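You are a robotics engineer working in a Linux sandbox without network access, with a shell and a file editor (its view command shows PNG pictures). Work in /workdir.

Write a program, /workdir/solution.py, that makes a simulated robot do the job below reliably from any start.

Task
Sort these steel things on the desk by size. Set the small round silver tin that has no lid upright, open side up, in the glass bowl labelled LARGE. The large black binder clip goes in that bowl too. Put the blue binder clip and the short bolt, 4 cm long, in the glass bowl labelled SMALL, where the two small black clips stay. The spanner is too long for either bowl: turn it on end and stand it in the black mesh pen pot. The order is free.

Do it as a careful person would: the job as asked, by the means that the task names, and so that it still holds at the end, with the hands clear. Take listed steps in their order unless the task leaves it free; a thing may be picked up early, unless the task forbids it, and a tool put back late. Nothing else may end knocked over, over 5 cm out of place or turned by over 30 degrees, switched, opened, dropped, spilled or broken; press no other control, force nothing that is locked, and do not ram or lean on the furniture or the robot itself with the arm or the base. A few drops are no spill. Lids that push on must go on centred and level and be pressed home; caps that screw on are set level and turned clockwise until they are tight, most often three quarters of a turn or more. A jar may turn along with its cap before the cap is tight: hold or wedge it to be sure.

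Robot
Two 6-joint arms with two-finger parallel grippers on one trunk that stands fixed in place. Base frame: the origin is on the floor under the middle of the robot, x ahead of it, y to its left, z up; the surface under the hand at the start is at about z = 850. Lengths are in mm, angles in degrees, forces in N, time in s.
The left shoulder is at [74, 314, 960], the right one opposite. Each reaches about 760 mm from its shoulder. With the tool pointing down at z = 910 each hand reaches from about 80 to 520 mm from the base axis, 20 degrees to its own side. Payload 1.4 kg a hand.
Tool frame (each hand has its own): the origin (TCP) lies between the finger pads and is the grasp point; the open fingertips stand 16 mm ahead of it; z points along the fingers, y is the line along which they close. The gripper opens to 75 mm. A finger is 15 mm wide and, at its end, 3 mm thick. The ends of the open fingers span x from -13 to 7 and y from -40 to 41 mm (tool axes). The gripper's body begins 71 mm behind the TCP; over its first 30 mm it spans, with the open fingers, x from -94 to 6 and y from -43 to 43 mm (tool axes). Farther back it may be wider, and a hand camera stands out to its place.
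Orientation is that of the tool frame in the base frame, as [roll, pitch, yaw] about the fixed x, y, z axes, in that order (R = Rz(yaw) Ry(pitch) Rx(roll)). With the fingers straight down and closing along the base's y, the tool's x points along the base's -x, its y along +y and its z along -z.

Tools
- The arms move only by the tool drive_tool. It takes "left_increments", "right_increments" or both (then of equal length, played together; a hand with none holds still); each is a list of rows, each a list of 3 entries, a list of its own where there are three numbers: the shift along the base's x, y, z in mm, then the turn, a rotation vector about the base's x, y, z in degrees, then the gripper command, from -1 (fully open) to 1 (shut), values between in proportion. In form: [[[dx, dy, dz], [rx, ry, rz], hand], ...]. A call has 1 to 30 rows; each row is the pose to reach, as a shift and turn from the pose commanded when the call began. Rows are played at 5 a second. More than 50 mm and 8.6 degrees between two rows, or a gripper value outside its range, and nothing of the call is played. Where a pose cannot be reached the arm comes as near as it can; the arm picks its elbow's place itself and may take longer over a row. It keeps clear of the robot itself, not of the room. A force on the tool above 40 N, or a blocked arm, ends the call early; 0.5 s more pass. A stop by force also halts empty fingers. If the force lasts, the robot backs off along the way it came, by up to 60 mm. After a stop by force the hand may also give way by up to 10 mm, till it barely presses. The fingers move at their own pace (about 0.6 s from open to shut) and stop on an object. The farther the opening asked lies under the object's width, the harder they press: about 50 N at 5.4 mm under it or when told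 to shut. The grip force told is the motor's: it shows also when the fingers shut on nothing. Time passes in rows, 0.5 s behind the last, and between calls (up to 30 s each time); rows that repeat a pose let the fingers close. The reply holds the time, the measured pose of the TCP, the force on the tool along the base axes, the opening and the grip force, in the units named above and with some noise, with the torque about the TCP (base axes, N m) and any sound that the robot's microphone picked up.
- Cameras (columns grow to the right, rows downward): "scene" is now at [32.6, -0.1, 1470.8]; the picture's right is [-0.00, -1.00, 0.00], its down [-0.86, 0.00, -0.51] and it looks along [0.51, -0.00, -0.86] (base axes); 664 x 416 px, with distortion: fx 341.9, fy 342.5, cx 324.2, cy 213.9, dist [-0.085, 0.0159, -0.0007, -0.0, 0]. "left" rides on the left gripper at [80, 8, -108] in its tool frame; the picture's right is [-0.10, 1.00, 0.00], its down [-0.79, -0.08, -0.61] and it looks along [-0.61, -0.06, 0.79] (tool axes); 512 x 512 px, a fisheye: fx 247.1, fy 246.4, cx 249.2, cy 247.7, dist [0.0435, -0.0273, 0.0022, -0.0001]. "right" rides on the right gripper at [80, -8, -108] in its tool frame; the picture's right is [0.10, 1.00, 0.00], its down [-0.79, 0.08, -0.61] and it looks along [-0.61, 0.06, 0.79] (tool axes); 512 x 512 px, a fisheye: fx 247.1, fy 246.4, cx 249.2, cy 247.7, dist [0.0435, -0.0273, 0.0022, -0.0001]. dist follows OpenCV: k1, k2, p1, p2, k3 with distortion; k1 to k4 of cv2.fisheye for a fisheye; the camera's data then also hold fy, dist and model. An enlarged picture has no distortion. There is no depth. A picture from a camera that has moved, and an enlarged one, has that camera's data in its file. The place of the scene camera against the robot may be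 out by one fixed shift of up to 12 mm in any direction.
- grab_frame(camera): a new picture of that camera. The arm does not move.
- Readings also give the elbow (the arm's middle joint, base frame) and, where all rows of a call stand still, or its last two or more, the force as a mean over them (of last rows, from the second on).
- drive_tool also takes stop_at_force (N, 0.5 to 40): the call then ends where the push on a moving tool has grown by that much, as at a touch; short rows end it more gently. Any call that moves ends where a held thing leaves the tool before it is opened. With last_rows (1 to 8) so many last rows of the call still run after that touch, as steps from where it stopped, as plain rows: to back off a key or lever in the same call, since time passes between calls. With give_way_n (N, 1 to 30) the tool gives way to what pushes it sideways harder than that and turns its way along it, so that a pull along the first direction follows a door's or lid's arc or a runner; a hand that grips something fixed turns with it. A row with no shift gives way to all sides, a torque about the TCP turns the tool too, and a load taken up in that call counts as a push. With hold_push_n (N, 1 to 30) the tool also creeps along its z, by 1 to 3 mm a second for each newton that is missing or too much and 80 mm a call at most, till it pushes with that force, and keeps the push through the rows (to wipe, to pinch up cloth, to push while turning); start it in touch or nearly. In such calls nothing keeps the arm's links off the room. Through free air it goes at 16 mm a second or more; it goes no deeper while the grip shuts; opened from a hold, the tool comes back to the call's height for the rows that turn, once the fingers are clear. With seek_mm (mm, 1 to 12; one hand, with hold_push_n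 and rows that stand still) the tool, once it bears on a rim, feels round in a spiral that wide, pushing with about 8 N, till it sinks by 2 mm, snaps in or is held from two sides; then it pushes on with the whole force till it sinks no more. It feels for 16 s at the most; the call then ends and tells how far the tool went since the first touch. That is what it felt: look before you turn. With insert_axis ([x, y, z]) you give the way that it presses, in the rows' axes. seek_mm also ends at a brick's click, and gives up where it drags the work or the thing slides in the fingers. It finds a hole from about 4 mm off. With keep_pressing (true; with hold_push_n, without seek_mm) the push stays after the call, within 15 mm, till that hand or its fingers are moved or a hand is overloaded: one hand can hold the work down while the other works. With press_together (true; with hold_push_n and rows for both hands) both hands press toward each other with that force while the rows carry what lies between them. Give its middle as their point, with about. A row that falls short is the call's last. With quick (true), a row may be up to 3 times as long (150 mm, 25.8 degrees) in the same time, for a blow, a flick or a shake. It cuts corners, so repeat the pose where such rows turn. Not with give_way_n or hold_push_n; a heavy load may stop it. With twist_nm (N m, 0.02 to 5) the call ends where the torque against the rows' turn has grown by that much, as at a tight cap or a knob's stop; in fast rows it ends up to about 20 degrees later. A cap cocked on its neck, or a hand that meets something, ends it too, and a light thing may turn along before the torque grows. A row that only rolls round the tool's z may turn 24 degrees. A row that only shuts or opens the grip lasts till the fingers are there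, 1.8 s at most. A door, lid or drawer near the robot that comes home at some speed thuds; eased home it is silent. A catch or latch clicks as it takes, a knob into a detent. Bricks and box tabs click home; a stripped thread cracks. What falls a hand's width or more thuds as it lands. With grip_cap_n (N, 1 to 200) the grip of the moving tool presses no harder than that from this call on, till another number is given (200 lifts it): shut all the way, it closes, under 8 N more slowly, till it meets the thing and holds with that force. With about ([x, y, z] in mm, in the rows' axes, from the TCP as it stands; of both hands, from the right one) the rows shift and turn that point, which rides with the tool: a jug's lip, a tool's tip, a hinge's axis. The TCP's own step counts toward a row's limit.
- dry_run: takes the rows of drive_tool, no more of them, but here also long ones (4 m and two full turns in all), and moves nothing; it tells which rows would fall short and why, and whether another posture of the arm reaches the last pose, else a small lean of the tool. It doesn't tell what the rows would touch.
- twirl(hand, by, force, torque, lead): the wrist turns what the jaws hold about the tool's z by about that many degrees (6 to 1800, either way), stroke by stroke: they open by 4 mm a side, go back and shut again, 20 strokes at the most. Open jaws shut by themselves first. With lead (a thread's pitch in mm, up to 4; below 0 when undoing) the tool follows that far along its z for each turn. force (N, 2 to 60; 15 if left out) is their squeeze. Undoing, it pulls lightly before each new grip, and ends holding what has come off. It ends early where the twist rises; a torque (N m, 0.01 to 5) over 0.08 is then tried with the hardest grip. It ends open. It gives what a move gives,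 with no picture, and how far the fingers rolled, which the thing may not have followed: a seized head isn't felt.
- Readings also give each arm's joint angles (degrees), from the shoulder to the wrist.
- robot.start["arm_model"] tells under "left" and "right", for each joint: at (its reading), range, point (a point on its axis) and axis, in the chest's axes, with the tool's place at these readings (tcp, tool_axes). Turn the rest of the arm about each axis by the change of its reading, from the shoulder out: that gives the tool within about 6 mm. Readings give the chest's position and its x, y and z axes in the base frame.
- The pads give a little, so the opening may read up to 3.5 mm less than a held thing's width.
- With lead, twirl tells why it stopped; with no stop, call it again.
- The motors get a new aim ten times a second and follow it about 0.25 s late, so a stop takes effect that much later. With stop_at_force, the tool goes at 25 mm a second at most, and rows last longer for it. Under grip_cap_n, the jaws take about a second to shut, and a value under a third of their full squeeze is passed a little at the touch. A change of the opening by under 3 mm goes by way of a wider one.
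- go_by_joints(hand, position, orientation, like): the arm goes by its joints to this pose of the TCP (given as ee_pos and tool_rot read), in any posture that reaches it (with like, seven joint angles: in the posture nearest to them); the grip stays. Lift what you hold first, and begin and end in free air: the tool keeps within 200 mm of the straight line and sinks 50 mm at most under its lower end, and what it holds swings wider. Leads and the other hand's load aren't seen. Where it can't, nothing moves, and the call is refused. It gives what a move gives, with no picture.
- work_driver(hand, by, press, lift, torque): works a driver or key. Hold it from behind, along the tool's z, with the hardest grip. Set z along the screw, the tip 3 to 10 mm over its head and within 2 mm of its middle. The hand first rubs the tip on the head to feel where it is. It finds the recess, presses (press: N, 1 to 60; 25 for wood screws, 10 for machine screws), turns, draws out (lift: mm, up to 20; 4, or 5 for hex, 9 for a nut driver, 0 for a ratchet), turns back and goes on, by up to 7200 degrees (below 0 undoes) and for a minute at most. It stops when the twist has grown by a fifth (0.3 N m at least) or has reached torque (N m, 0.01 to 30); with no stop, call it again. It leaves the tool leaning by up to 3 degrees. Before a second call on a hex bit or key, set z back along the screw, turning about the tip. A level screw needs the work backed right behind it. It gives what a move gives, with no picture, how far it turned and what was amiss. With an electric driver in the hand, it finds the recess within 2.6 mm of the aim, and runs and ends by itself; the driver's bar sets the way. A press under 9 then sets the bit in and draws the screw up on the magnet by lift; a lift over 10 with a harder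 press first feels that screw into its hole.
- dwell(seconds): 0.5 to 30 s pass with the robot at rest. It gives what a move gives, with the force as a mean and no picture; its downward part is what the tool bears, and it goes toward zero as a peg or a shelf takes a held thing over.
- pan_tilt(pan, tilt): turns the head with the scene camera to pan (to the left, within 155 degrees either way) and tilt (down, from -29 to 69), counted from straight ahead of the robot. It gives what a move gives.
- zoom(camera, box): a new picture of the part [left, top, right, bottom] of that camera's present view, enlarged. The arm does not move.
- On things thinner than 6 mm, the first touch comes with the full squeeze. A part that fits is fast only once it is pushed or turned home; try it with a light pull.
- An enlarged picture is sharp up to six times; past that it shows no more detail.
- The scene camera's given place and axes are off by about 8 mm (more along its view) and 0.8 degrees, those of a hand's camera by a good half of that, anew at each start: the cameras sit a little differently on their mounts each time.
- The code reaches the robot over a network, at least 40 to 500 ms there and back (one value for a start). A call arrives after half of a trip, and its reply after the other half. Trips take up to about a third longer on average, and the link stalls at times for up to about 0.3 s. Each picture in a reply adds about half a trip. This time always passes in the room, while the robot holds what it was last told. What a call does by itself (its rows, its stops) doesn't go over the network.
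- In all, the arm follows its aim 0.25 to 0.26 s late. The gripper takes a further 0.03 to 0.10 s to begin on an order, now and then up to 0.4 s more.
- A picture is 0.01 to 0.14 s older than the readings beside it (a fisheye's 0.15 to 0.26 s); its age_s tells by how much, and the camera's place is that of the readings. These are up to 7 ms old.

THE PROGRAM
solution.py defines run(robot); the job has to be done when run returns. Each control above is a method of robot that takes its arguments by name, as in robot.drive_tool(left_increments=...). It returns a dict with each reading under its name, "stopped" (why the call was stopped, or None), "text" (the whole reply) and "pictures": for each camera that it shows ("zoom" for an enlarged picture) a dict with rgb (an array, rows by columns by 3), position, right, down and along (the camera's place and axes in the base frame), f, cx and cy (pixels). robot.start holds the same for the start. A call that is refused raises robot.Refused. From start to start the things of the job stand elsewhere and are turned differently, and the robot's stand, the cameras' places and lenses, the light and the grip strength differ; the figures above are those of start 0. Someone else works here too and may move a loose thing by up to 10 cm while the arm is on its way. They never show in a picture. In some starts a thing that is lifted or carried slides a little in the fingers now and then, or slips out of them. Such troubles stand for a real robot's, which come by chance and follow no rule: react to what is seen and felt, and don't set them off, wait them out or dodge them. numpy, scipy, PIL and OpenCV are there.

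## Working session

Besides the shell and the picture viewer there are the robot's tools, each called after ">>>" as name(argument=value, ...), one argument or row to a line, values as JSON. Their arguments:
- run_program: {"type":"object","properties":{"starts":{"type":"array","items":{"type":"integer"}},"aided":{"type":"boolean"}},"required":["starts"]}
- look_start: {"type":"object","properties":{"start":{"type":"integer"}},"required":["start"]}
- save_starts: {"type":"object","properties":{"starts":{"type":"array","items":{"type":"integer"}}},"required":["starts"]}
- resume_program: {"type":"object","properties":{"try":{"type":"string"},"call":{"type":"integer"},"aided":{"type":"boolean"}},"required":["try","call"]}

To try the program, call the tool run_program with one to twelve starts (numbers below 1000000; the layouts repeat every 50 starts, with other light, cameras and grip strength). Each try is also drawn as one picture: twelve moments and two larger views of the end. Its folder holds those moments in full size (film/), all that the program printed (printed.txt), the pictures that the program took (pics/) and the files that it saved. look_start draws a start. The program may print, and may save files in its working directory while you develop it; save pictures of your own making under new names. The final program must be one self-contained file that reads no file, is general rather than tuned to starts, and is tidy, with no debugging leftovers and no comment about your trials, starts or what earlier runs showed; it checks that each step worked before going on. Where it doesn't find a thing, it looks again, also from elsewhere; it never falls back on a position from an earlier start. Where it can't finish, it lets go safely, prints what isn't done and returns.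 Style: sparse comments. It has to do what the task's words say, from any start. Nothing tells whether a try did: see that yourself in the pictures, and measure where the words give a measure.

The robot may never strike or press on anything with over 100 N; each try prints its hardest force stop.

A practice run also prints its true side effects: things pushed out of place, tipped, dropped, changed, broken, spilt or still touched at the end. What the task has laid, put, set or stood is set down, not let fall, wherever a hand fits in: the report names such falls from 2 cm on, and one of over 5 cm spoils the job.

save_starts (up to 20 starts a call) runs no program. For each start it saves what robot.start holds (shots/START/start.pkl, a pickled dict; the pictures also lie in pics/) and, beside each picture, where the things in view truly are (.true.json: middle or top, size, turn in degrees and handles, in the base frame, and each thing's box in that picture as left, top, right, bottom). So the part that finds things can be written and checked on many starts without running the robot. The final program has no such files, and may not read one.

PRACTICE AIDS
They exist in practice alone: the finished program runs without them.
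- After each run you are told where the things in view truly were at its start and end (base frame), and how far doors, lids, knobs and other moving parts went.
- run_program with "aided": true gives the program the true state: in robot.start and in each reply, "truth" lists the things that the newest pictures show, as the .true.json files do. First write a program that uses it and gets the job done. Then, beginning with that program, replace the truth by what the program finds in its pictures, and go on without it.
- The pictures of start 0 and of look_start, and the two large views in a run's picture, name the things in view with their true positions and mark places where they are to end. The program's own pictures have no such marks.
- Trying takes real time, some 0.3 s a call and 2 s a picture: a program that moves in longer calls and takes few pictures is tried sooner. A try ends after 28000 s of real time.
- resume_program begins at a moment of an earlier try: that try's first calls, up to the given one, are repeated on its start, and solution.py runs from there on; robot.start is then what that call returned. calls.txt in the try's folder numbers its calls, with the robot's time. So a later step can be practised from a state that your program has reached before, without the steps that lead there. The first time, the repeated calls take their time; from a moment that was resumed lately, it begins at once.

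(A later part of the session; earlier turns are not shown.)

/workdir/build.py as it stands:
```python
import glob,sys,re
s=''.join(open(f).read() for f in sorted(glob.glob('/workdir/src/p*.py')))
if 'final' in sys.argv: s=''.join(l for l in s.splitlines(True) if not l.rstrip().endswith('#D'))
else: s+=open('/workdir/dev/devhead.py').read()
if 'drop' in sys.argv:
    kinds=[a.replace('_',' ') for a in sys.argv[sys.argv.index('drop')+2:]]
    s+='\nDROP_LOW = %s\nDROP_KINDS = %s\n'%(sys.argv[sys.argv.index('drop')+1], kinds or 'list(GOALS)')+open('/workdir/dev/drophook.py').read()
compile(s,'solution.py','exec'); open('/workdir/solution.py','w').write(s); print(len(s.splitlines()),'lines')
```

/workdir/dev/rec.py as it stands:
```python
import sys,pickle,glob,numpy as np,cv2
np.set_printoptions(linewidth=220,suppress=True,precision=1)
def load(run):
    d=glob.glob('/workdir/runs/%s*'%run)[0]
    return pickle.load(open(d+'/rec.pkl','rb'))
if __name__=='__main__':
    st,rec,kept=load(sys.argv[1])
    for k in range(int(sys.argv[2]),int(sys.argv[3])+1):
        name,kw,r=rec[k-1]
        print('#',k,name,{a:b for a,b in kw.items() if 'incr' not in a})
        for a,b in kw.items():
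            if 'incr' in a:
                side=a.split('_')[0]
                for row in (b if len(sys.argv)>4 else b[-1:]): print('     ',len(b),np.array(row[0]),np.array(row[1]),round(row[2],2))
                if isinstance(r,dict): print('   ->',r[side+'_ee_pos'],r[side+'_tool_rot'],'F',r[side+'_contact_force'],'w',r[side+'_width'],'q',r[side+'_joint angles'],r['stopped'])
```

```bash
cd /workdir; cat src/p5_plan.py src/p6_job.py
```

```text
# ---------------------------------------------------------------- planning

HOPELESS = 500


class Load:
    """A thing as it sits in the hand, in the tool frame."""

    def __init__(self, thing, p, R):
        shape = SHAPES[thing.kind]
        self.kind, self.width, self.source = thing.kind, shape.width, None
        self.axes = R.T @ turn(thing.yaw * UP)
        self.origin = R.T @ (thing.at - p)
        self.points = np.float32(self.local(shape.points))
        self.solid = self.points[shape.solid][::2]
        self.hulls = [self.local(part) for part in (*shape.parts, *shape.wires)]
        self.centre = self.local(shape.height / 2 * UP)
        self.foot = self.local(np.array([np.sign(self.centre @ self.axes[:, 0]) * shape.reach, 0, 4]))

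    def local(self, points):
        return points @ self.axes.T + self.origin


class Move:
    """A pose at which the fingers shut on a load, open, or begin a stroke."""

    def __init__(self, p, R, opening, cost, load=None):
        self.p, self.R, self.opening, self.cost, self.load, self.stroke = p, R, opening, cost, load, None


def crowding(gap, wanted):
    """The cost of keeping less than the wanted gap."""
    return 2 * np.maximum(wanted - gap, 0) + 15 * np.maximum(0.4 * wanted - gap, 0) + 1000 * (gap < 0.5)


def strain(spare):
    return 1.5 * np.maximum(10 - spare, 0) + 1000 * (spare < 2.5)


def hand_gaps(p, R, openings, obstacles):
    """The clearance of the hand from the obstacles, and of its body from the desk."""
    gaps = np.zeros(len(p))
    for opening in np.unique(openings):
        hand, chosen = hand_points(opening), np.broadcast_to(openings == opening, len(p))
        points = carried(hand, p[chosen], R[chosen])
        gaps[chosen] = np.minimum(clearance(points, obstacles), points[:, hand[:, 2] < -30, 2].min(1) - DESK - 4)
    return gaps


def stand_off(R, opening):
    """How far the TCP is above the desk when a fingertip touches it."""
    return -16 * R[:, 2, 2] + np.maximum(-7 * R[:, 2, 0], 4 * R[:, 2, 0]) + np.abs(R[:, 2, 1]) * opening / 2


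def plan_grasps(arm, thing, obstacles):
    """Ways to take a thing from the desk, the best first."""
    shape, round_thing = SHAPES[thing.kind], thing.kind == "tin"
    most = {"tin": 0, "bolt": 28}.get(thing.kind, 14)
    headings, skews = np.arange(0, 360, 15 if round_thing else 180), np.arange(-most, most + 1, 7)
    heading, skew, pitch, roll, grip, play = combinations(
        headings, skews, (-10, 0, 8, 16, 24, 32, 40), (-15, -10, -5, 0, 5, 10, 15), shape.grips, (13, 20, 28))
    R, opening = attitude(thing.yaw + heading + skew, pitch, roll), np.minimum(shape.width + play, STROKE)
    lowest = stand_off(R, opening) + 7 * round_thing
    ahead = np.minimum((lowest - 0.55 * shape.flank) / -R[:, 2, 2], 14)
    p = thing.placed(np.outer(grip, [1, 0, 0])) - R[:, :, 2] * ahead[:, None]
    p[:, 2] = DESK + lowest
    miss = np.abs(R[:, 2, 1]) * (opening + shape.width) / 2
    cost = 0.7 * np.abs(skew) + 0.8 * np.abs(roll) + 25 * np.maximum(miss - 0.45 * shape.flank, 0)
    cost += 0.1 * np.abs(pitch - (6 if thing.kind == "spanner" else 16)) + 0.7 * np.maximum(pitch - 26, 0)
    cost += strain(arm.solve(p, R)[1]) + 2 * (0 < grip) * (grip < 10)
    order = np.argsort(cost)[:(cost < 1000).sum()]
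    kept = np.concatenate([order[pitch[order] == value][:260] for value in np.unique(pitch)])
    p, R, opening, cost = p[kept], R[kept], opening[kept], cost[kept]
    others = [obstacle for obstacle in obstacles if obstacle is not thing]
    cost += crowding(hand_gaps(p, R, opening, others), 12) + crowding(hand_gaps(p, R, opening, [thing]), 10) / 2
    moves, styles = [], set()
    for k, source in zip(np.argsort(cost), kept[np.argsort(cost)]):
        style = (0 if round_thing else heading[source], pitch[source], grip[source] > 0)
        if cost[k] < HOPELESS and style not in styles:
            styles.add(style)
            aligned = Thing(thing.kind, p[k], thing.yaw + skew[source])
            aligned.at = thing.placed(np.array([grip[source], 0, 0])) - turn(aligned.yaw * UP)[:, 0] * grip[source]
            moves.append(Move(p[k], R[k], opening[k], cost[k], Load(aligned, p[k], R[k])))
    return moves


def reachable(arm, R, anchor, point):
    """Those attitudes in which the arm can bring a point of the tool near a place."""
    return R[arm.solve(point - R @ anchor, R)[1] > 0]


def cheapest(arm, p, R, opening, cost, obstacles, wanted, limit):
    """Adds the costs of the hand's clearance and of the arm's posture, and picks the best pose under a limit."""
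    best = None
    for batch in np.array_split(np.argsort(cost), len(cost) // 250 + 1)[:8]:
        batch = batch[cost[batch] < limit]
        if not len(batch):
            break
        gaps = hand_gaps(p[batch], R[batch], opening, obstacles)
        total = cost[batch] + crowding(gaps, wanted)
        viable = total < limit
        if viable.any():
            total[viable] += strain(arm.solve(p[batch[viable]], R[batch[viable]])[1])
        k = total.argmin()
        if total[k] < limit:
            best, limit = Move(p[batch[k]], R[batch[k]], opening, total[k]), total[k]
            best.gap = gaps[k]  #D
    return best


def room_opposite(arm, bowl, spots, obstacles):
    """For each spot in a bowl, what it would cost to lay a clip on the far side of the floor from it."""
    costs = []
    for away in unit(bowl.at - spots):
        heading = np.degrees(np.arctan2(away[1], away[0]))
        R = attitude(*combinations(heading + np.array([-25, 0, 25, 155, 180, 205]), (0, 12, 22, 32, 42), (-10, 0, 10)))
        p = bowl.at + 18 * away + 28 * UP - 14 * R[:, :, 2]
        move = cheapest(arm, p, R, 38, np.zeros(len(p)), obstacles, 8, 50)
        costs.append(25 if move is None else move.cost / 2)
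    return np.array(costs)


def plan_set_down(arm, load, bowl, contents, obstacles, limit):
    """Where to let go of a small thing: low over the bowl's floor and clear of what lies there."""
    opening = round(load.width + 6)
    obstacles = [Thing("wall", bowl.at), *(obstacle for obstacle in obstacles if obstacle is not bowl)]
    if load.kind == "tin":
        heading, tilt = combinations(np.arange(0, 360, 10), (-8, 0, 8, 16))
        R = turn(np.outer(heading, UP)) @ load.axes.T @ turn(np.outer(tilt, [0, -1, 0]))
        spots = circle(bowl.at, 10.5, 12)
        cost = room_opposite(arm, bowl, spots, obstacles)
    else:
        R = attitude(*combinations(np.arange(0, 360, 20), (0, 12, 22, 32, 42, 52), (-20, -10, 0, 10, 20)))
        spots = np.vstack([circle(bowl.at, *ring) for ring in ((0, 1), (9, 6), (16, 12), (22, 16), (26, 16))])
        cost = 0.15 * np.linalg.norm(spots - bowl.at, axis=1)
    R = reachable(arm, R, load.centre, bowl.at + 15 * UP)
    if not len(R):
        return None
    R, spots, cost = np.repeat(R, len(spots), 0), np.tile(spots, (len(R), 1)), np.tile(cost, len(R))
    tips = block((-4, 7), np.outer((-1, 1), (load.width / 2, opening / 2 + 3)).ravel(), [16])
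    p, solid = spots - R @ load.centre, load.solid
    points = carried(np.vstack([solid, tips, load.points[::3]]), p, R)
    radius = np.linalg.norm(points[..., :2] - np.float32(bowl.at[:2]), axis=2)
    lift = (DESK + np.interp(radius + 2, *PROFILES["bowl"]) - points[..., 2]).max(1) + 1.5
    points[..., 2] += lift[:, None]
    footprint = points[:, :len(solid) + len(tips)].copy()
    footprint[..., 2] = DESK + 8
    beside = clearance(footprint, contents)
    for _ in range(5):
        step = np.clip(1.5 * (1 - clearance(points, contents)), 0, 6)
        lift, points[..., 2] = lift + step, points[..., 2] + step[:, None]
    p, near = p + lift[:, None] * UP, clearance(points, contents)
    floor = DESK + np.interp(np.linalg.norm(spots - bowl.at, axis=1) + 6, *PROFILES["bowl"])
    fall = (p + R @ load.centre)[:, 2] - floor - 1.5 - SHAPES[load.kind].height / 2
    cost = cost + 20 * np.abs(R[:, 2, 1]) + crowding(49 - radius.max(1), 6)
    if load.kind == "tin":
        cost += 1.5 * np.degrees(np.arccos(np.minimum(R[:, 2] @ load.axes[:, 2], 1)))
    wanted = 3 if load.kind == "large clip" else 8
    cost += 4 * np.maximum(wanted - beside, 0) + 0.8 * np.maximum(wanted - near, 0) + 1000 * (near < 0)
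    move = None
    for extra in (0, 5, 10, 17, 25, 34):
        drop = fall + extra
        total = cost + (2 if load.kind == "tin" else 1) * drop + 3 * np.maximum(drop - 16, 0) + 1000 * (drop > 42)
        move = cheapest(arm, p + extra * UP, R, opening, total, obstacles, 10, move.cost if move else limit) or move
    if move is not None:  #D
        k = (np.abs(p - move.p)[:, :2].sum(1) + np.abs(R - move.R).sum((1, 2))).argmin(); move.info = (fall[k] + move.p[2] - p[k, 2], beside[k], near[k], *(spots[k] - bowl.at)[:2])  #D
    return move


def plan_stand(arm, load, pot, obstacles, limit):
    """Where to let go of the spanner: its foot on the pot's floor, its shaft leaning close to the rim."""
    down = unit(load.foot - load.centre)
    upright = Rotation.align_vectors([-UP], [down])[0].as_matrix()
    heading, toward, lean = combinations(np.arange(0, 360, 10), np.arange(0, 360, 30), (5, 11))
    side = turn(np.outer(toward, UP))
    R = turn(side[:, :, 1] * lean[:, None]) @ turn(np.outer(heading, UP)) @ upright
    p = pot.at + 4 * UP + side[:, :, 0] * np.where(lean > 8, 4, 12)[:, None] - R @ load.foot
    shaft = carried(load.points, p, R)
    radius = np.linalg.norm(shaft[..., :2] - pot.at[:2], axis=2) * (shaft[..., 2] < DESK + pot.height + 2)
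    cost = crowding(35 - radius.max(1), 8)
    cost += 4 * (1 - (side[:, :, 0] * R[:, :, 2]).sum(1)) + strain(arm.solve(p, R)[1])
    hiding = R[:, :, 2] @ unit((pot.at - arm.desk.whole.eye) * [1, 1, 0])
    cost += 40 * np.maximum(hiding - 0.65, 0)
    viable = cost < limit
    p, R, cost = p[viable], R[viable], cost[viable]
    cost += crowding(np.min([hand_gaps(p + shift, R, 45, obstacles) for shift in retreat(R)[1:4]], 0), 12)
    return cheapest(arm, p, R, 45, cost, obstacles, 18, limit)


def plan_release(arm, load, vessel, contents, obstacles, limit=HOPELESS):
    if vessel.kind == "pot":
        return plan_stand(arm, load, vessel, obstacles, limit)
    return plan_set_down(arm, load, vessel, contents, obstacles, limit)


def plan_transfer(arms, thing, vessel, contents, obstacles, failed):
    """The arm, grasp and release that together cost the least; attitudes that have failed are shunned."""
    options = [(grasp, arm) for arm in arms for grasp in plan_grasps(arm, thing, obstacles)]
    for grasp, _ in options:
        grasp.cost += sum(max(30 - np.linalg.norm(turn_between(grasp.R, R)), 0) for R in failed)
    others, best, least = [obstacle for obstacle in obstacles if obstacle is not thing], None, HOPELESS
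    for count, (grasp, arm) in enumerate(sorted(options, key=lambda option: option[0].cost)[:40]):
        if grasp.cost + 2 * count + 4 > least:
            break
        release = plan_release(arm, grasp.load, vessel, contents, others, least - grasp.cost)
        if release is not None:
            best, least = (arm, grasp, release), grasp.cost + release.cost
    return best


def plan_nudge(arms, thing, desk, length=42, opening=6):
    """The arm and the move by which the fingertips push a thing over the desk into the open."""
    obstacles, shape, best, least = desk.obstacles(), SHAPES[thing.kind], None, HOPELESS
    others, points = [obstacle for obstacle in obstacles if obstacle is not thing], thing.placed(shape.points)
    R = attitude(*combinations(np.arange(0, 360, 15), (0, 12, 24, 36), (-24, -12, 0, 12, 24)))
    for way, offset in itertools.product(circle([0, 0, 0], 1, 24), (0, -0.7, 0.7)):
        gaps = clearance(points + np.outer(np.linspace(0, length, 5), way)[:, None], others)
        frees = gaps.min() >= min(gaps[0], 5) - 1 and gaps[-1] >= min(gaps[0] + 5, FAR)
        if not frees or desk.depth(points + length * way).min() < 20:
            continue
        spot = thing.placed(np.array([offset * shape.points[shape.solid, 0].max(), 0, 0]))
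        behind = np.where(np.abs((spot - points) @ np.cross(UP, way)) < 9, (spot - points) @ way, 0)
        p = spot - (behind.max() + 10) * way - 16 * R[:, :, 2]
        p[:, 2] = DESK + stand_off(R, opening)
        stroke = (behind.max() - behind[shape.solid].max() + 6 + length) * way
        cost = crowding(gaps[-1], FAR) + 10 * (1 + way[0]) + 20 * np.abs(R[:, 2, 1]) + 20 * abs(offset)
        cost += crowding(np.min([hand_gaps(p + part * stroke, R, opening, others) for part in (0.5, 1)], 0), 8)
        for arm in arms:
            move = cheapest(arm, p, R, opening, cost + strain(arm.solve(p + stroke, R)[1]), obstacles, 8, least)
            if move is not None:
                move.stroke, best, least = stroke, (arm, move), move.cost
    return best


# ---------------------------------------------------------------- the job

GOALS = {"tin": "LARGE", "large clip": "LARGE", "blue clip": "SMALL", "bolt": "SMALL", "spanner": "pot"}
SQUEEZE = {"tin": 25, "large clip": 30, "blue clip": 25, "bolt": 35, "spanner": 30}
ATTEMPTS = 6
SEARCHES = 3
ROUNDS = 30


class Job:
    def __init__(self, robot):
        self.robot, self.desk = robot, Desk(robot)
        self.arms = {side: Arm(robot, side, self.desk) for side in ("left", "right")}
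        self.places, self.contents, self.done = {}, {}, set()
        self.attempts, self.failed = dict.fromkeys(GOALS, 0), {kind: [] for kind in GOALS}
        self.misses, self.doubted, self.upturned = dict.fromkeys(GOALS, 0), set(), False

    def use(self, arm):
        """Gives one arm the desk to itself."""
        for other in self.arms.values():
            if other is not arm:
                other.park()
        return arm

    def carrier(self):
        return next((arm for arm in self.arms.values() if arm.load is not None), None)

    def loose(self):
        """The kinds that are neither in their place nor in a hand."""
        held = self.carrier() and self.carrier().load.kind
        return [kind for kind in GOALS if kind not in self.done and kind != held]

    def pending(self):
        """The kinds that are still worth a try, those that were not found last."""
        kinds = [kind for kind in self.loose() if self.attempts[kind] < ATTEMPTS and self.misses[kind] < SEARCHES]
        return sorted(kinds, key=self.misses.get)

    # looking

    def survey(self):
        self.use(None)
        self.desk.survey(self.loose())
        truth_check(self)  #D

    def prepare(self):
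        """Calibrates the arms and tells the bowls apart: SMALL is the one that holds the black clips."""
        for side, arm in self.arms.items():
            if not arm.calibrated:
                self.use(arm).calibrate()
            self.inspect(side)
        large, small = sorted(self.arms, key=lambda side: self.contents[side].black)
        self.places = {"SMALL": small, "LARGE": large, "pot": "pot"}

    def track(self, view, place):
        """Updates a vessel's place from a picture."""
        known = self.desk.vessels[place]
        found = max(fit_rim(view, known), fit_rim(view, known, (2,)), key=lambda fit: fit.score)
        note("  rim", place, (found.at - known.at)[:2].round(1), round(found.score, 2), round(found.seen, 2))  #D
        if found.seen > 0.3 and found.score < 0.35:
            self.doubt(place, f"the rim of a {known.kind} is not where it was")
        elif found.seen > 0.3 and found.score > 0.5:
            known.at = found.at

    def doubt(self, subject, complaint):
        """Asks for a new survey, unless the last one has already found the subject where it is now taken to be."""
        at = {**self.desk.vessels, **self.desk.things}[subject].at
        if not any(name == subject and np.linalg.norm(at - place) < 6 for name, place in self.doubted):
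            self.doubted.add((subject, tuple(at)))
            raise Setback(complaint)

    def inspect(self, place):
        """Looks into a bowl from above and notes what lies in it."""
        arm, bowl = self.use(self.arms[place]), self.desk.vessels[place]
        arm.open(STROKE)
        q = arm.viewpoint(bowl.at, 200)
        if q is None:
            raise Setback("no view into a bowl was found")
        arm.travel(q)
        view = arm.look()
        self.track(view, place)
        self.contents[place] = Contents(view, bowl)
        note("  inspect", place, round(self.contents[place].tin.score, 2), self.contents[place].black)  #D
        return self.contents[place]

    def heap(self, place):
        """What lies in a vessel, as obstacles; a bowl that has moved is looked into again."""
        if place == "pot":
            return []
        if np.linalg.norm(self.contents[place].at - self.desk.vessels[place].at) > 4 and self.carrier() is None:
            self.inspect(place)
        return self.contents[place].placed(self.desk.vessels[place].at)

    def confirm(self, kind):
        """Looks whether a thing is in its vessel."""
        place = self.places[GOALS[kind]]
        if place == "pot":
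            self.use(None)
            sign = self.desk.pot_change() if self.desk.filled else 0
        else:
            before, now = self.contents[place], self.inspect(place)
            sign = now.tin.score if kind == "tin" else now.change(before)
        note("  sign", kind, sign)  #D
        if sign > SIGNS[kind]:
            self.done.add(kind)
            self.upturned |= kind == "tin" and not self.contents[place].hollow
        return kind in self.done

    def search(self, kind):
        """Looks for what the scene camera does not find: in its vessel, then over the desk with the hand cameras."""
        desk = self.desk
        if self.confirm(kind):
            return
        for side in sorted(self.arms, key=lambda side: side != self.places[GOALS[kind]]):
            arm = self.arms[side]
            for place, ahead, out in ((side, 60, 45), ("pot", 60, 0), (side, -90, 130), (side, -130, 0)):
                q = arm.viewpoint(desk.vessels[place].at + [ahead, out * arm.sign, 0], 240)
                if q is not None:
                    self.use(arm).travel(q)
                    desk.find_things(arm.look(), [kind])
                    if kind in desk.things:
                        return
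        self.misses[kind] += 1

    def check_vessels(self, arm):
        """Makes sure, by the scene camera and by the hand's, that the vessels are still where the map has them."""
        desk = self.desk
        hand = arm.look()
        middle = np.mean([vessel.at for vessel in desk.vessels.values()], 0)
        scene = desk.enlarge(middle + 60 * UP, 0.42).moved(desk.error)
        scene.hide(arm.outline(), 6)
        keep("check", scene, *desk.vessels.values())  #D
        for place, vessel in desk.vessels.items():
            steep = unit(vessel.at + vessel.height * UP - hand.eye)[2] < -0.5
            fits = [fit for fit in (fit_rim(view, vessel) for view in [scene, hand][:1 + steep]) if fit.seen > 0.3]
            note("  vessel", place, steep, [(round(f.score, 2), round(f.seen, 2), round(np.linalg.norm(f.at - vessel.at), 1)) for f in fits])  #D
            if fits and max(fit.score for fit in fits) < 0.33:
                self.doubt(place, f"the rim of a {vessel.kind} is not where it was")

    def check_neighbours(self, view, target):
        """Makes sure that what lies near a thing is still where the map has it."""
        for thing in self.desk.things.values():
            if thing is not target and np.linalg.norm(thing.at - target.at) < 120 + thing.reach:
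                fit = self.desk.measure(view, thing, 5, 5)
                note("  near", thing.kind, round(fit.score, 2), round(fit.seen, 2))  #D
                if fit.seen > 0.8 and fit.score < 0.12:
                    self.doubt(thing.kind, f"the {thing.kind} is not where it was")

    # moving things

    def hover(self, arm, p, R, height):
        """Brings the hand over a pose, first above the vessels and then as low as is safe, and looks."""
        q = arm.solve(p, R)[0][0]
        for extra in (0, 15, 30, 50, 75):
            low = arm.column(q, p[2] + height + extra)[-1]
            points = carried(arm.body(), *arm.poses(low))
            if clearance(points, self.desk.obstacles())[0] > 13:
                break
        high = arm.column(low, p[2] + height + extra + DESK + CRUISE - points[..., 2].min())[-1]
        self.use(arm).travel(high)
        self.check_vessels(arm)
        arm.descend(low)
        return arm.look()

    def plan(self, thing):
        """The arm and the move that take a thing, or else push it to where it can be taken."""
        place = self.places[GOALS[thing.kind]]
        for arms in ([arm for side, arm in self.arms.items() if place in (side, "pot")], self.arms.values()):
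            plan = plan_transfer(arms, thing, self.desk.vessels[place], self.heap(place), self.desk.obstacles(),
                                 self.failed[thing.kind])
            if plan is not None:
                note("pick", thing.kind, plan[0].side, describe(plan[1]), "->", describe(plan[2]))  #D
                return plan[:2]
        plan = plan_nudge(self.arms.values(), thing, self.desk)
        if plan is None:
            raise Setback(f"no way to move the {thing.kind} was found")
        note("nudge", thing.kind, plan[0].side, describe(plan[1]), plan[1].stroke)  #D
        return plan

    def reach(self, kind):
        """Looks at a thing from close by and lowers the open fingers onto it; gives the arm and its move."""
        desk = self.desk
        for _ in range(3):
            thing = desk.things[kind]
            arm, move = self.plan(thing)
            self.use(arm).open(move.opening)
            view = self.hover(arm, move.p, move.R, max(42, 105 - (move.R @ arm.mount[0])[2]))
            seen = desk.measure(view, thing, 16, 14)
            note("  seen", (seen.at - thing.at)[:2].round(1), round(seen.yaw - thing.yaw, 1), round(seen.score, 2), round(seen.seen, 2))  #D
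            keep("hover", view, seen)  #D
            if seen.score < 0.8 * LEAST_FIT[kind]:
                self.failed[kind] += [move.R] * (self.attempts[kind] > 1)
                raise Setback(f"the {kind} is not where it was")
            self.check_neighbours(view, thing)
            desk.things[kind] = seen
            if np.linalg.norm(seen.at - thing.at) < 7 and abs(seen.yaw - thing.yaw) < 8:
                break
        else:
            raise Setback(f"the {kind} could not be pinned down")
        twist = turn((seen.yaw - thing.yaw) * UP)
        move.p, move.R = seen.at + twist @ (move.p - thing.at), twist @ move.R
        arm.settle(move.p, move.R)
        short = arm.lower(move.p, move.R, 0 if kind == "tin" else 5)
        note("  down", round(short, 1), (arm.pose()[0] - move.p).round(1), turn_between(arm.pose()[1], move.R).round(1))  #D
        if short > 4.5:
            self.failed[kind].append(move.R)
            raise Setback(f"the fingers met something over the {kind}")
        return arm, move

    def pick(self, kind):
        arm, move = self.reach(kind)
        if move.load is None:
            arm.sweep(move.stroke)
            raise Setback(f"the {kind} had to be pushed into the open")
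        arm.shut(SQUEEZE[kind])
        note("  width", arm.width)  #D
        if not -4.5 < arm.width - move.load.width < 5.5:
            arm.open(move.opening)
            self.failed[kind].append(move.R)
            raise Setback(f"the grip on the {kind} failed")
        arm.load, arm.load.source = move.load, (arm.pose()[0], move.R)
        del self.desk.things[kind]
        arm.rise(30, 0.3)
        self.check_grip(arm)

    def check_grip(self, arm):
        if not arm.holding():
            raise Setback(f"the {arm.load.kind} is no longer in the fingers")

    def deliver(self, arm):
        desk, kind = self.desk, arm.load.kind
        place = self.places[GOALS[kind]]
        vessel = desk.vessels[place]
        release = plan_release(arm, arm.load, vessel, self.heap(place), desk.obstacles())
        if release is None:
            self.failed[kind].append(arm.load.source[1])
            self.put_back(arm)
            raise Setback(f"no way to set the {kind} down was found")
        before = vessel.at
        bottom = carried(arm.body(), release.p, release.R)[:, 2].min()
        view = self.hover(arm, release.p, release.R, DESK + vessel.height + 24 - bottom)
        self.check_grip(arm)
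        keep("over", view)  #D
        if place == "pot":  #D
            keep("overpot", desk.enlarge(vessel.at + 170 * UP, 0.3).moved(desk.error), vessel)  #D
        self.track(view, place)
        p = release.p + vessel.at - before
        arm.settle(p, release.R)
        short = arm.lower(p, release.R, 6 if place == "pot" else 0)
        note("  set", describe(release), round(short, 1), (arm.pose()[0] - p).round(1), turn_between(arm.pose()[1], release.R).round(1), arm.width)  #D
        self.check_grip(arm)
        if short > (25 if place == "pot" else 12):
            raise Setback(f"the {kind} met something on its way down")
        arm.open(release.opening)
        arm.load = None
        if place == "pot":
            arm.back_off()
            arm.rise(25)
            desk.filled = True
        else:
            arm.climb(DESK + vessel.height + 40)
        if not self.confirm(kind):
            raise Setback(f"the {kind} was not seen in its place")

    def put_back(self, arm):
        """Sets what the hand holds down where it was taken."""
        p, R = arm.load.source
        self.hover(arm, p, R, 42)
        arm.settle(p, R)
        if arm.lower(p, R) > 15:
            raise Setback(f"the {arm.load.kind} could not be put back")
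        arm.open(arm.width + 14)
        arm.load = None
        arm.climb(p[2] + 60)

    def recover(self):
        """Gets the hands out of wherever they are; what is still held stays held."""
        for arm in self.arms.values():
            if not arm.parked:
                arm.read(self.robot.dwell(seconds=0.5))
                if arm.load is not None and not arm.holding():
                    arm.load = None
                arm.climb(arm.pose()[0][2] + 60)
                if arm.load is None:
                    arm.open(STROKE)

    def work(self):
        """One round: map the desk and move one thing."""
        self.survey()
        if not self.places:
            self.prepare()
            self.survey()
        arm = self.carrier()
        kind = arm.load.kind if arm else self.pending()[0]
        if arm is None and kind not in self.desk.things:
            self.search(kind)
            if kind not in self.desk.things:
                return
        self.attempts[kind] += 1
        if arm is None:
            self.pick(kind)
        elif self.attempts[kind] % 3 == 0:
            self.failed[kind].append(arm.load.source[1])
            self.put_back(arm)
            raise Setback(f"the {kind} needs another grip")
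        self.deliver(self.carrier())

    def finish(self):
        for _ in range(3):
            try:
                if self.carrier() is not None:
                    self.put_back(self.carrier())
                self.use(None)
                break
            except (Setback, self.robot.Refused) as trouble:
                print(f"Clearing the hands: {trouble}.")
        for kind in GOALS:
            if kind not in self.done:
                print(f"Not done: the {kind} has not been seen in its place.")
        if self.upturned:
            print("Not done: the tin does not stand open side up.")

    def run(self):
        troubled = False
        for _ in range(ROUNDS):
            try:
                if troubled:
                    self.recover()
                troubled = False
                if self.carrier() is None and not self.pending():
                    break
                self.work()
            except (Setback, self.robot.Refused) as trouble:
                print(f"Looking again: {trouble}.")
                troubled = True
        self.finish()


def run(robot):
    robot = Recorder(robot)  #D
    Job(robot).run()
    robot.finish()  #D
```

```bash
cd /workdir; cp -r src src_021; python3 build.py final; grep -nE "note\(|keep\(|describe|truth|open\(.*['\"]|pickle|#D" solution.py | head; python3 -m pyflakes solution.py 2>/dev/null | head; awk 'length>120' solution.py | wc -l; head -30 solution.py
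```

```text
1840 lines
0
"""Sorts the steel things on the desk into the two glass bowls and the pen pot.

The scene camera maps the desk. Each arm is calibrated against that map with its hand camera,
grasps and set-downs are planned over a height map, and every step is checked by sight or touch.
Lengths are in mm and angles in degrees.
"""
import copy
import functools
import itertools

import cv2
import numpy as np
from scipy.ndimage import distance_transform_edt, gaussian_filter1d, map_coordinates
from scipy.optimize import least_squares
from scipy.spatial.transform import Rotation

DESK = 850.0
UP = np.array([0.0, 0.0, 1.0])
DOWNWARD = np.diag([-1.0, 1.0, -1.0])
JOINTS = [0, 1, 3, 4, 5, 6]
STROKE = 75.0
FAR = 25.0


class Setback(Exception):
    """A step did not work out; the job goes on from a new look at the desk."""


# ---------------------------------------------------------------- geometry
```

>>> run_program(
  starts=[262,263],
)

```text
start 262: the program ran to its end; ended at 651 s after 357 calls; force stops 0; side effects: none; picture: runs/022_start262/film.png
truly, at the start (base frame, mm): silver disc tin middle [444.0, 324.0, 859.0], turned 157.0 degrees; LARGE bowl top [576.0, 231.0, 856.0], turned 14.0 degrees; large binder clip middle [451.0, 229.0, 857.0], turned -146.0 degrees; glass bowl middle [576.0, 231.0, 878.0], turned 14.0 degrees; glass bowl middle [659.0, -263.0, 878.0], turned 125.0 degrees; small bolt middle [497.0, -256.0, 856.0], turned -166.0 degrees; spanner middle [418.0, 40.0, 854.0], turned 92.0 degrees; pen pot middle [515.0, 23.0, 899.0], turned 71.0 degrees; large binder clip jaw middle [452.0, 228.0, 860.0], turned to -0.0 degrees (shut 0.0, open 38.0); foam screen wiper middle [730.0, -470.0, 865.0]; large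 binder clip lever middle [467.0, 205.0, 857.0], turned to -0.0 degrees (shut 0.0, open 160.0); usb stick middle [700.0, -550.0, 854.0], turned -65.0 degrees; pick-up magnet middle [690.0, 420.0, 872.0], turned -90.0 degrees; cell tester middle [719.0, 725.0, 862.0], turned -90.0 degrees
truly, at the end (base frame, mm): silver disc tin middle [585.0, 223.0, 865.0], turned 16.0 degrees; LARGE bowl top [576.0, 231.0, 856.0], turned 14.0 degrees; glass bowl middle [576.0, 231.0, 878.0], turned 14.0 degrees; glass bowl middle [666.0, -264.0, 878.0], turned 123.0 degrees; spanner middle [570.0, 48.0, 926.0], turned -55.0 degrees; pen pot middle [581.0, 35.0, 899.0], turned 69.0 degrees; large binder clip jaw middle [577.0, 253.0, 871.0], turned to -0.0 degrees (shut 0.0, open 38.0)
truly, parts that move: large binder clip jaw turns from 0 (shut) to 38 (open) degrees: -0 at the start, -0 to -0 on the way, -0 at the end; large binder clip lever turns from 0 (shut) to 160 (open) degrees: -0 at the start, -0 to -0 on the way, -0 at the end; blue binder clip jaw turns from 0 (shut) to 38 (open) degrees: -0 at the start, -0 to -0 on the way, -0 at the end; blue binder clip lever turns from 0 (shut) to 160 (open) degrees: -0 at the start, -0 to -0 on the way, -0 at the end; blue binder clip lever turns from 0 (shut) to 160 (open) degrees: -0 at the start, -0 to -0 on the way, -0 at the end; large binder clip lever turns from 0 (shut) to 160 (open) degrees: -0 at the start, -0 to -0 on the way, -0 at the end; large binder clip lever turns from 0 (shut) to 160 (open) degrees: -0 at the start, -0 to -0 on the way, -0 at the end; kitchen scale tare button slides from 0 (shut) to 2 (open) mm: -0 at the start, -0 to -0 on the way, -0 at the end

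start 263: the program ran to its end; ended at 479 s after 374 calls; force stops 0; side effects: none; picture: runs/022_start263/film.png
truly, at the start (base frame, mm): silver disc tin middle [439.0, 463.0, 859.0], turned 169.0 degrees; LARGE bowl top [536.0, 186.0, 856.0], turned 172.0 degrees; large binder clip middle [539.0, 275.0, 857.0], turned -90.0 degrees; glass bowl middle [536.0, 186.0, 878.0], turned 172.0 degrees; blue binder clip middle [453.0, -194.0, 854.0], turned 45.0 degrees; glass bowl middle [543.0, -58.0, 878.0], turned 66.0 degrees; small bolt middle [408.0, -175.0, 856.0], turned 96.0 degrees; spanner middle [400.0, 92.0, 854.0], turned -82.0 degrees; pen pot middle [539.0, 70.0, 899.0], turned -174.0 degrees; blue binder clip jaw middle [453.0, -194.0, 856.0], turned to -0.0 degrees (shut 0.0, open 38.0); blue binder clip lever middle [441.0, -182.0, 855.0], turned to -0.0 degrees (shut 0.0, open 160.0); blue binder clip lever middle [441.0, -182.0, 852.0], turned to -0.0 degrees (shut 0.0, open 160.0); small binder clip jaw middle [546.0, -54.0, 862.0], turned to -0.0 degrees (shut 0.0, open 38.0); foam screen wiper middle [680.0, -420.0, 865.0]; usb stick middle [650.0, -500.0, 854.0], turned -65.0 degrees; pick-up magnet middle [640.0, 470.0, 872.0], turned -90.0 degrees
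truly, at the end (base frame, mm): silver disc tin middle [546.0, 193.0, 865.0], turned 99.0 degrees; LARGE bowl top [536.0, 186.0, 856.0], turned 172.0 degrees; large binder clip middle [523.0, 174.0, 867.0], turned -48.0 degrees; glass bowl middle [536.0, 186.0, 878.0], turned 172.0 degrees; blue binder clip middle [570.0, -71.0, 870.0], turned 65.0 degrees; glass bowl middle [543.0, -58.0, 878.0], turned 66.0 degrees; small bolt middle [543.0, -73.0, 862.0], turned -4.0 degrees; spanner middle [549.0, 55.0, 927.0], turned -66.0 degrees; pen pot middle [539.0, 70.0, 899.0], turned -174.0 degrees; usb stick middle [650.0, -500.0, 854.0], turned -65.0 degrees; pick-up magnet middle [640.0, 470.0, 872.0], turned -90.0 degrees; kitchen scale tare button middle [664.0, 545.0, 869.0], slid to -0.0 (shut 0.0, open 2.0); foam screen wiper middle [680.0, -420.0, 865.0]; large binder clip lever middle [538.0, 188.0, 888.0], turned to -0.0 degrees (shut 0.0, open 160.0); large binder clip lever middle [540.0, 190.0, 884.0], turned to 0.0 degrees (shut 0.0, open 160.0); large binder clip jaw middle [522.0, 173.0, 871.0], turned to -0.0 degrees (shut 0.0, open 38.0)
truly, parts that move: blue binder clip jaw turns from 0 (shut) to 38 (open) degrees: -0 at the start, -0 to -0 on the way, -0 at the end; blue binder clip lever turns from 0 (shut) to 160 (open) degrees: -0 at the start, -0 to -0 on the way, -0 at the end; blue binder clip lever turns from 0 (shut) to 160 (open) degrees: -0 at the start, -0 to -0 on the way, -0 at the end; small binder clip jaw turns from 0 (shut) to 38 (open) degrees: -0 at the start, -0 to -0 on the way, -0 at the end; large binder clip jaw turns from 0 (shut) to 38 (open) degrees: -0 at the start, -0 to -0 on the way, -0 at the end; large binder clip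 lever turns from 0 (shut) to 160 (open) degrees: -0 at the start, -0 to -0 on the way, -0 at the end; small binder clip jaw turns from 0 (shut) to 38 (open) degrees: -0 at the start, -0 to -0 on the way, -0 at the end; small binder clip lever turns from 0 (shut) to 160 (open) degrees: -0 at the start, -0 to -0 on the way, -0 at the end
```

View /workdir/runs/022_start262/film.png

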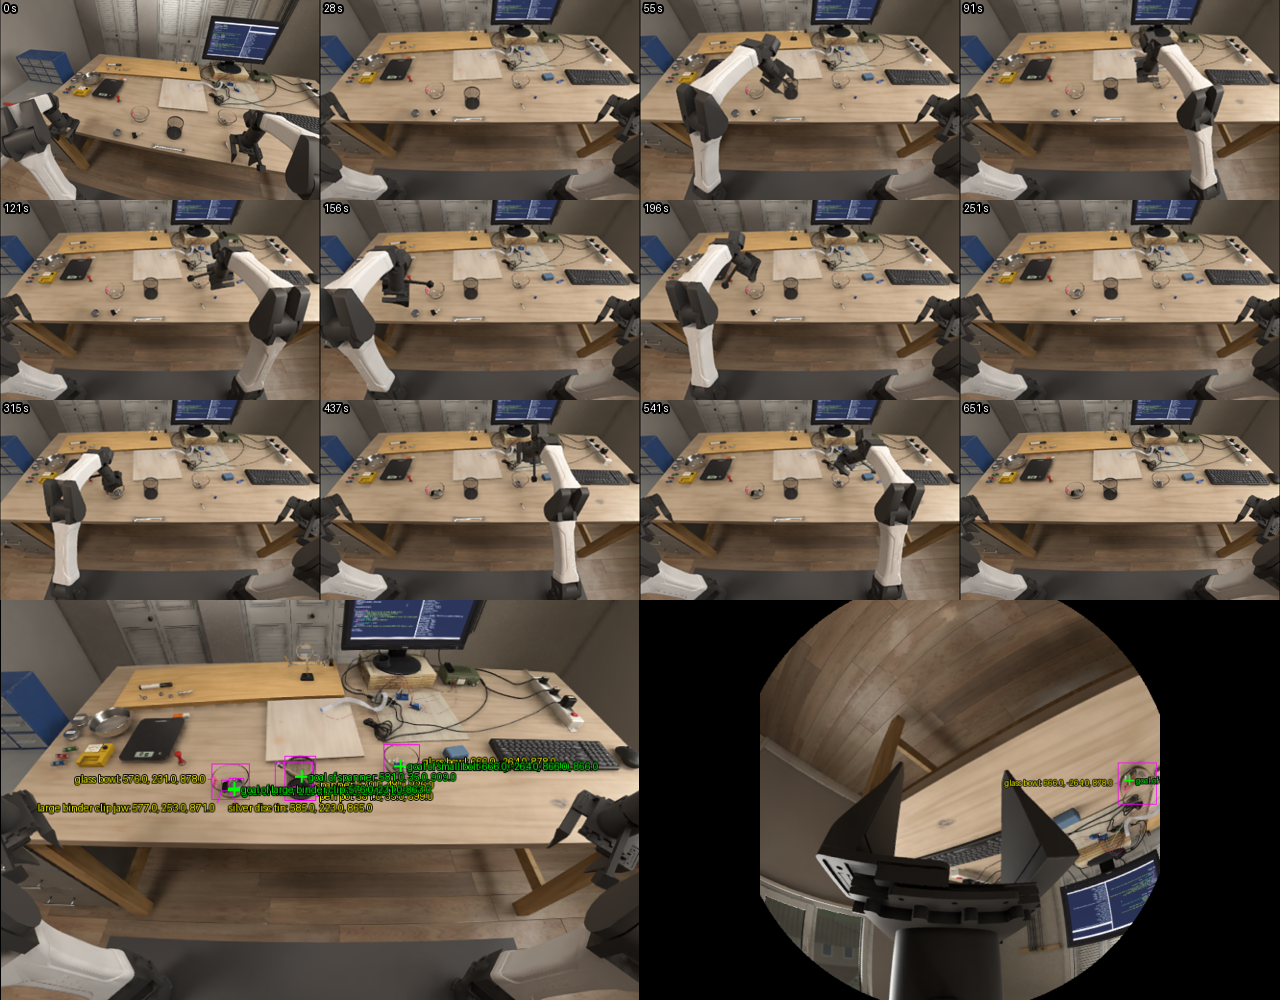

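```bash
cd /workdir; cat runs/022_start262/printed.txt; echo ---; cat runs/022_start263/printed.txt; ls runs/022_start262 runs/022_start262/film; ls runs/022_start262/pics | tail -30; cat dev/ends.py
```

```text
---
runs/022_start262:
calls.txt
film
film.png
pics
printed.txt
solution.py

runs/022_start262/film:
00_0s.png
01_28s.png
02_55s.png
03_91s.png
04_121s.png
05_156s.png
06_196s.png
07_251s.png
08_315s.png
09_437s.png
10_541s.png
11_651s.png
340_right.json
340_right.png
342_zoom.json
342_zoom.png
343_zoom.json
343_zoom.png
344_zoom.json
344_zoom.png
345_zoom.json
345_zoom.png
346_zoom.json
346_zoom.png
347_zoom.json
347_zoom.png
348_zoom.json
348_zoom.png
354_left.json
354_left.png
355_zoom.json
355_zoom.png
358_left.json
358_left.png
375_left.json
375_left.png
376_zoom.json
376_zoom.png
379_left.json
379_left.png
403_zoom.json
403_zoom.png
"""ends RUN...: the last look into each bowl, and the last look at the pot"""
from lib import *
from rec import load
ims=[]
for run in sys.argv[1:]:
    st,rec,kept=load(run); last={}
    for tag,n,d,th in kept:
        if tag=='inspect': last[th[0]['at'][1]<0]=(tag,n,d,th)
        if tag=='pot': last[2]=(tag,n,d,th)
    for k in sorted(last):
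        tag,n,d,th=last[k]; v=unkeep(d)
        if tag=='inspect': g=Grid.around(th[0]['at'],58,0.5); im=show(Plan(g,*v.flatten(g,DESK+11),v.eye))
        else: im=v.rgb[...,::-1].copy(); h,w=im.shape[:2]; im=im[:,(w-h)//2:(w+h)//2]
        ims.append(label(cv2.resize(im,(232,232),interpolation=cv2.INTER_AREA),'%s #%d'%(run.replace('_start','_'),n)))
    del st,rec,kept
tile(ims,6,'a.png')
```

```bash
cd /workdir; cat runs/022_start262/pics/340_right.json | head -c 900; echo; tail -30 runs/022_start262/calls.txt | cut -c1-150; grep -n "def viewpoint" -A22 src/p4_arm.py; cat dev/lib.py | head -40
```

```text
{"position": [580.7, -368.0, 1047.9], "right": [-0.7888, 0.336, -0.5147], "down": [-0.338, 0.4621, 0.8199], "along": [0.5132, 0.8207, -0.251], "f": 247.1, "cx": 249.2, "cy": 247.7, "fy": 246.4, "dist": [0.0435, -0.0273, 0.0022, -0.0001], "model": "fisheye", "age_s": 0.239}
328 608.1 s drive_tool
329 609.5 s dwell
330 610.0 s grab_frame
331 610.6 s zoom
332 612.0 s drive_tool
333 613.5 s dwell
334 614.0 s grab_frame
335 615.7 s drive_tool
336 617.0 s drive_tool
337 618.4 s drive_tool
338 619.7 s drive_tool
339 621.1 s drive_tool
340 622.5 s drive_tool
341 624.0 s drive_tool
342 625.2 s drive_tool
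343 626.4 s drive_tool
344 627.6 s drive_tool
345 628.7 s drive_tool
346 630.0 s drive_tool
347 631.1 s drive_tool
348 632.3 s drive_tool
349 633.6 s drive_tool
350 634.7 s drive_tool
351 636.1 s drive_tool
352 639.0 s drive_tool
353 640.6 s drive_tool
354 642.6 s drive_tool
355 647.9 s drive_tool
356 650.2 s drive_tool
357 650.6 s zoom
338:    def viewpoint(self, target, height, yaws=range(-140, 141, 20), margin=0.0):
339-        """A posture, higher than the vessels, from which the camera sees a place from as straight above as can be."""
340-        yaw, pitch, roll, dx, dy = combinations(yaws, (0, 12, 24, 36), (-25, 0, 25), (-180, -130, -90, -55, -25, 0),
341-                                                (-100, -50, 0, 50, 100))
342-        R, (eye, axes) = attitude(yaw, pitch, roll), self.camera_mount(self.fit)
343-        offset = np.column_stack([dx, dy, np.full_like(dx, height)])
344-        p = target + offset - R @ eye
345-        sight = np.einsum("nij,ni->nj", R @ axes, -unit(offset))
346-        cost = np.hypot(dx, dy) + 0.4 * np.abs(roll) + 300 * np.maximum(np.abs(sight[:, 0]) - 0.4, 0)
347-        cost += 400 * np.maximum(np.abs(sight[:, 1] + 0.42) - 0.12, 0)
348-        for batch in np.array_split(np.argsort(cost), len(cost) // 150):
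349-            q, spare = self.solve(p[batch], R[batch])
350-            points = carried(self.body(), p[batch] - margin * UP, R[batch])
351-            high = points[..., 2].min(1) > DESK + CRUISE
352-            good = high & (spare > 4) & (clearance(points, self.desk.obstacles()) > 12)
353-            if good.any():
354-                return q[good.argmax()]
355-        return None
356-
357-    def calibrate(self):
358-        """Looks at the desk from several postures until the arm's errors are known."""
359-        vessels = sorted((vessel.at for vessel in self.desk.vessels.values()), key=lambda at: -self.sign * at[1])
360-        near, middle, views = vessels[0], vessels[1], []
import sys,glob,pickle,time
sys.path.insert(0,'/workdir')
from mont import montage
for _f in sorted(glob.glob('/workdir/src/p*.py')):
    exec(compile(open(_f).read(),_f,'exec'))
np.set_printoptions(linewidth=200,suppress=True,precision=1)
NAMES={'tin':'silver disc tin','large clip':'large binder clip','blue clip':'blue binder clip','bolt':'small bolt','spanner':'spanner','pot':'pen pot','bowl':'glass bowl'}
def show(plan,things=(),scale=1,img=None):
    im=np.clip(plan.rgb[...,::-1],0,255).astype(np.uint8).copy() if img is None else img
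    im[~plan.valid]=im[~plan.valid]//2
    im=cv2.resize(im,None,fx=scale,fy=scale,interpolation=cv2.INTER_CUBIC)
    for t in things:
        hs=[circle(t.at+RIMS[t.kind][1]*UP,RIMS[t.kind][0],48)] if t.kind in RIMS else t.hulls()
        for h in hs:
            c=(plan.grid.cells(cast(h,plan.eye))+.5)*scale-.5
            cv2.polylines(im,[cv2.convexHull(np.round(c*16).astype(np.int32))],True,(0,255,0),1,cv2.LINE_AA,4)
    return np.ascontiguousarray(im.transpose(1,0,2)[::-1,::-1])
def note(*a,level=1):
    if level<=LEVEL: print(*a)
LEVEL=1
def unkeep(d):
    v=View.__new__(View); v.__dict__.update(d); v.rgb=cv2.imdecode(d['rgb'],1); v.bright=np.log(v.rgb.mean(2,dtype=np.float32)+8)
    v.blind=np.unpackbits(d['blind'])[:v.bright.size].reshape(v.bright.shape); return v
def unthing(d):
    t=Thing.__new__(Thing); t.__dict__.update(d); return t
def tile(ims,cols,name,size=None):
    if size: ims=[cv2.resize(i,size,interpolation=cv2.INTER_AREA) for i in ims]
    h=max(i.shape[0] for i in ims); w=max(i.shape[1] for i in ims); rows=-(-len(ims)//cols)
    out=np.zeros((rows*h,cols*w,3),np.uint8)
    for k,i in enumerate(ims): out[k//cols*h:k//cols*h+i.shape[0],k%cols*w:k%cols*w+i.shape[1]]=i if i.ndim==3 else i[...,None]
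    cv2.imwrite('/workdir/v/'+name,out)
def label(im,t):
    im=np.ascontiguousarray(im); cv2.putText(im,t,(3,14),0,0.5,(0,0,0),3); cv2.putText(im,t,(3,14),0,0.5,(0,255,255),1); return im
def keep(*a): pass
def state(name):
    class U(pickle.Unpickler):
        def persistent_load(s,p): return None
        def find_class(s,mod,n): return globals()[n] if mod=='sol' else super().find_class(mod,n)
    return U(open(glob.glob('/workdir/dev/states/%s*'%name)[0],'rb')).load()
def describe(m):
```

```bash
cd /workdir; cat > dev/endsf.py <<'E'
"""endsf RUN...: from saved pictures, the last look into each bowl and the last look at the pot"""
import sys,glob,os,json,cv2,numpy as np
rows=[]
for run in sys.argv[1:]:
    fs=sorted(glob.glob('/workdir/runs/%s/pics/*.png'%run),key=lambda f:int(os.path.basename(f).split('_')[0]))
    kinds=[os.path.basename(f)[:-4].split('_')[1] for f in fs]; last={}
    for k,f in enumerate(fs):
        if kinds[k] in('left','right') and kinds[k+1:k+5]==['zoom']*4 and k>5: last[kinds[k]]=f
    ims=[]
    for side in('left','right'):
        im=cv2.imread(last[side])[30:250,90:410]; im=cv2.resize(im,(349,240),interpolation=cv2.INTER_CUBIC)
        ims.append(im)
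    im=cv2.imread(fs[-1]); h,w=im.shape[:2]; im=im[:,max((w-h)//2,0):(w+h)//2]; ims.append(cv2.resize(im,(240,240),interpolation=cv2.INTER_AREA))
    row=np.ascontiguousarray(np.hstack(ims))
    for c,t in(((0,0,0),3),((0,255,255),1)): cv2.putText(row,run,(3,14),0,0.5,c,t)
    rows.append(row)
if len(rows)>3:
    if len(rows)%2: rows.append(rows[0]*0)
    rows=[np.hstack(rows[k:k+2]) for k in range(0,len(rows),2)]
cv2.imwrite('/workdir/v/a.png',np.vstack(rows))
E
python3 dev/endsf.py 022_start262 022_start263
```

```text
(no output)
```

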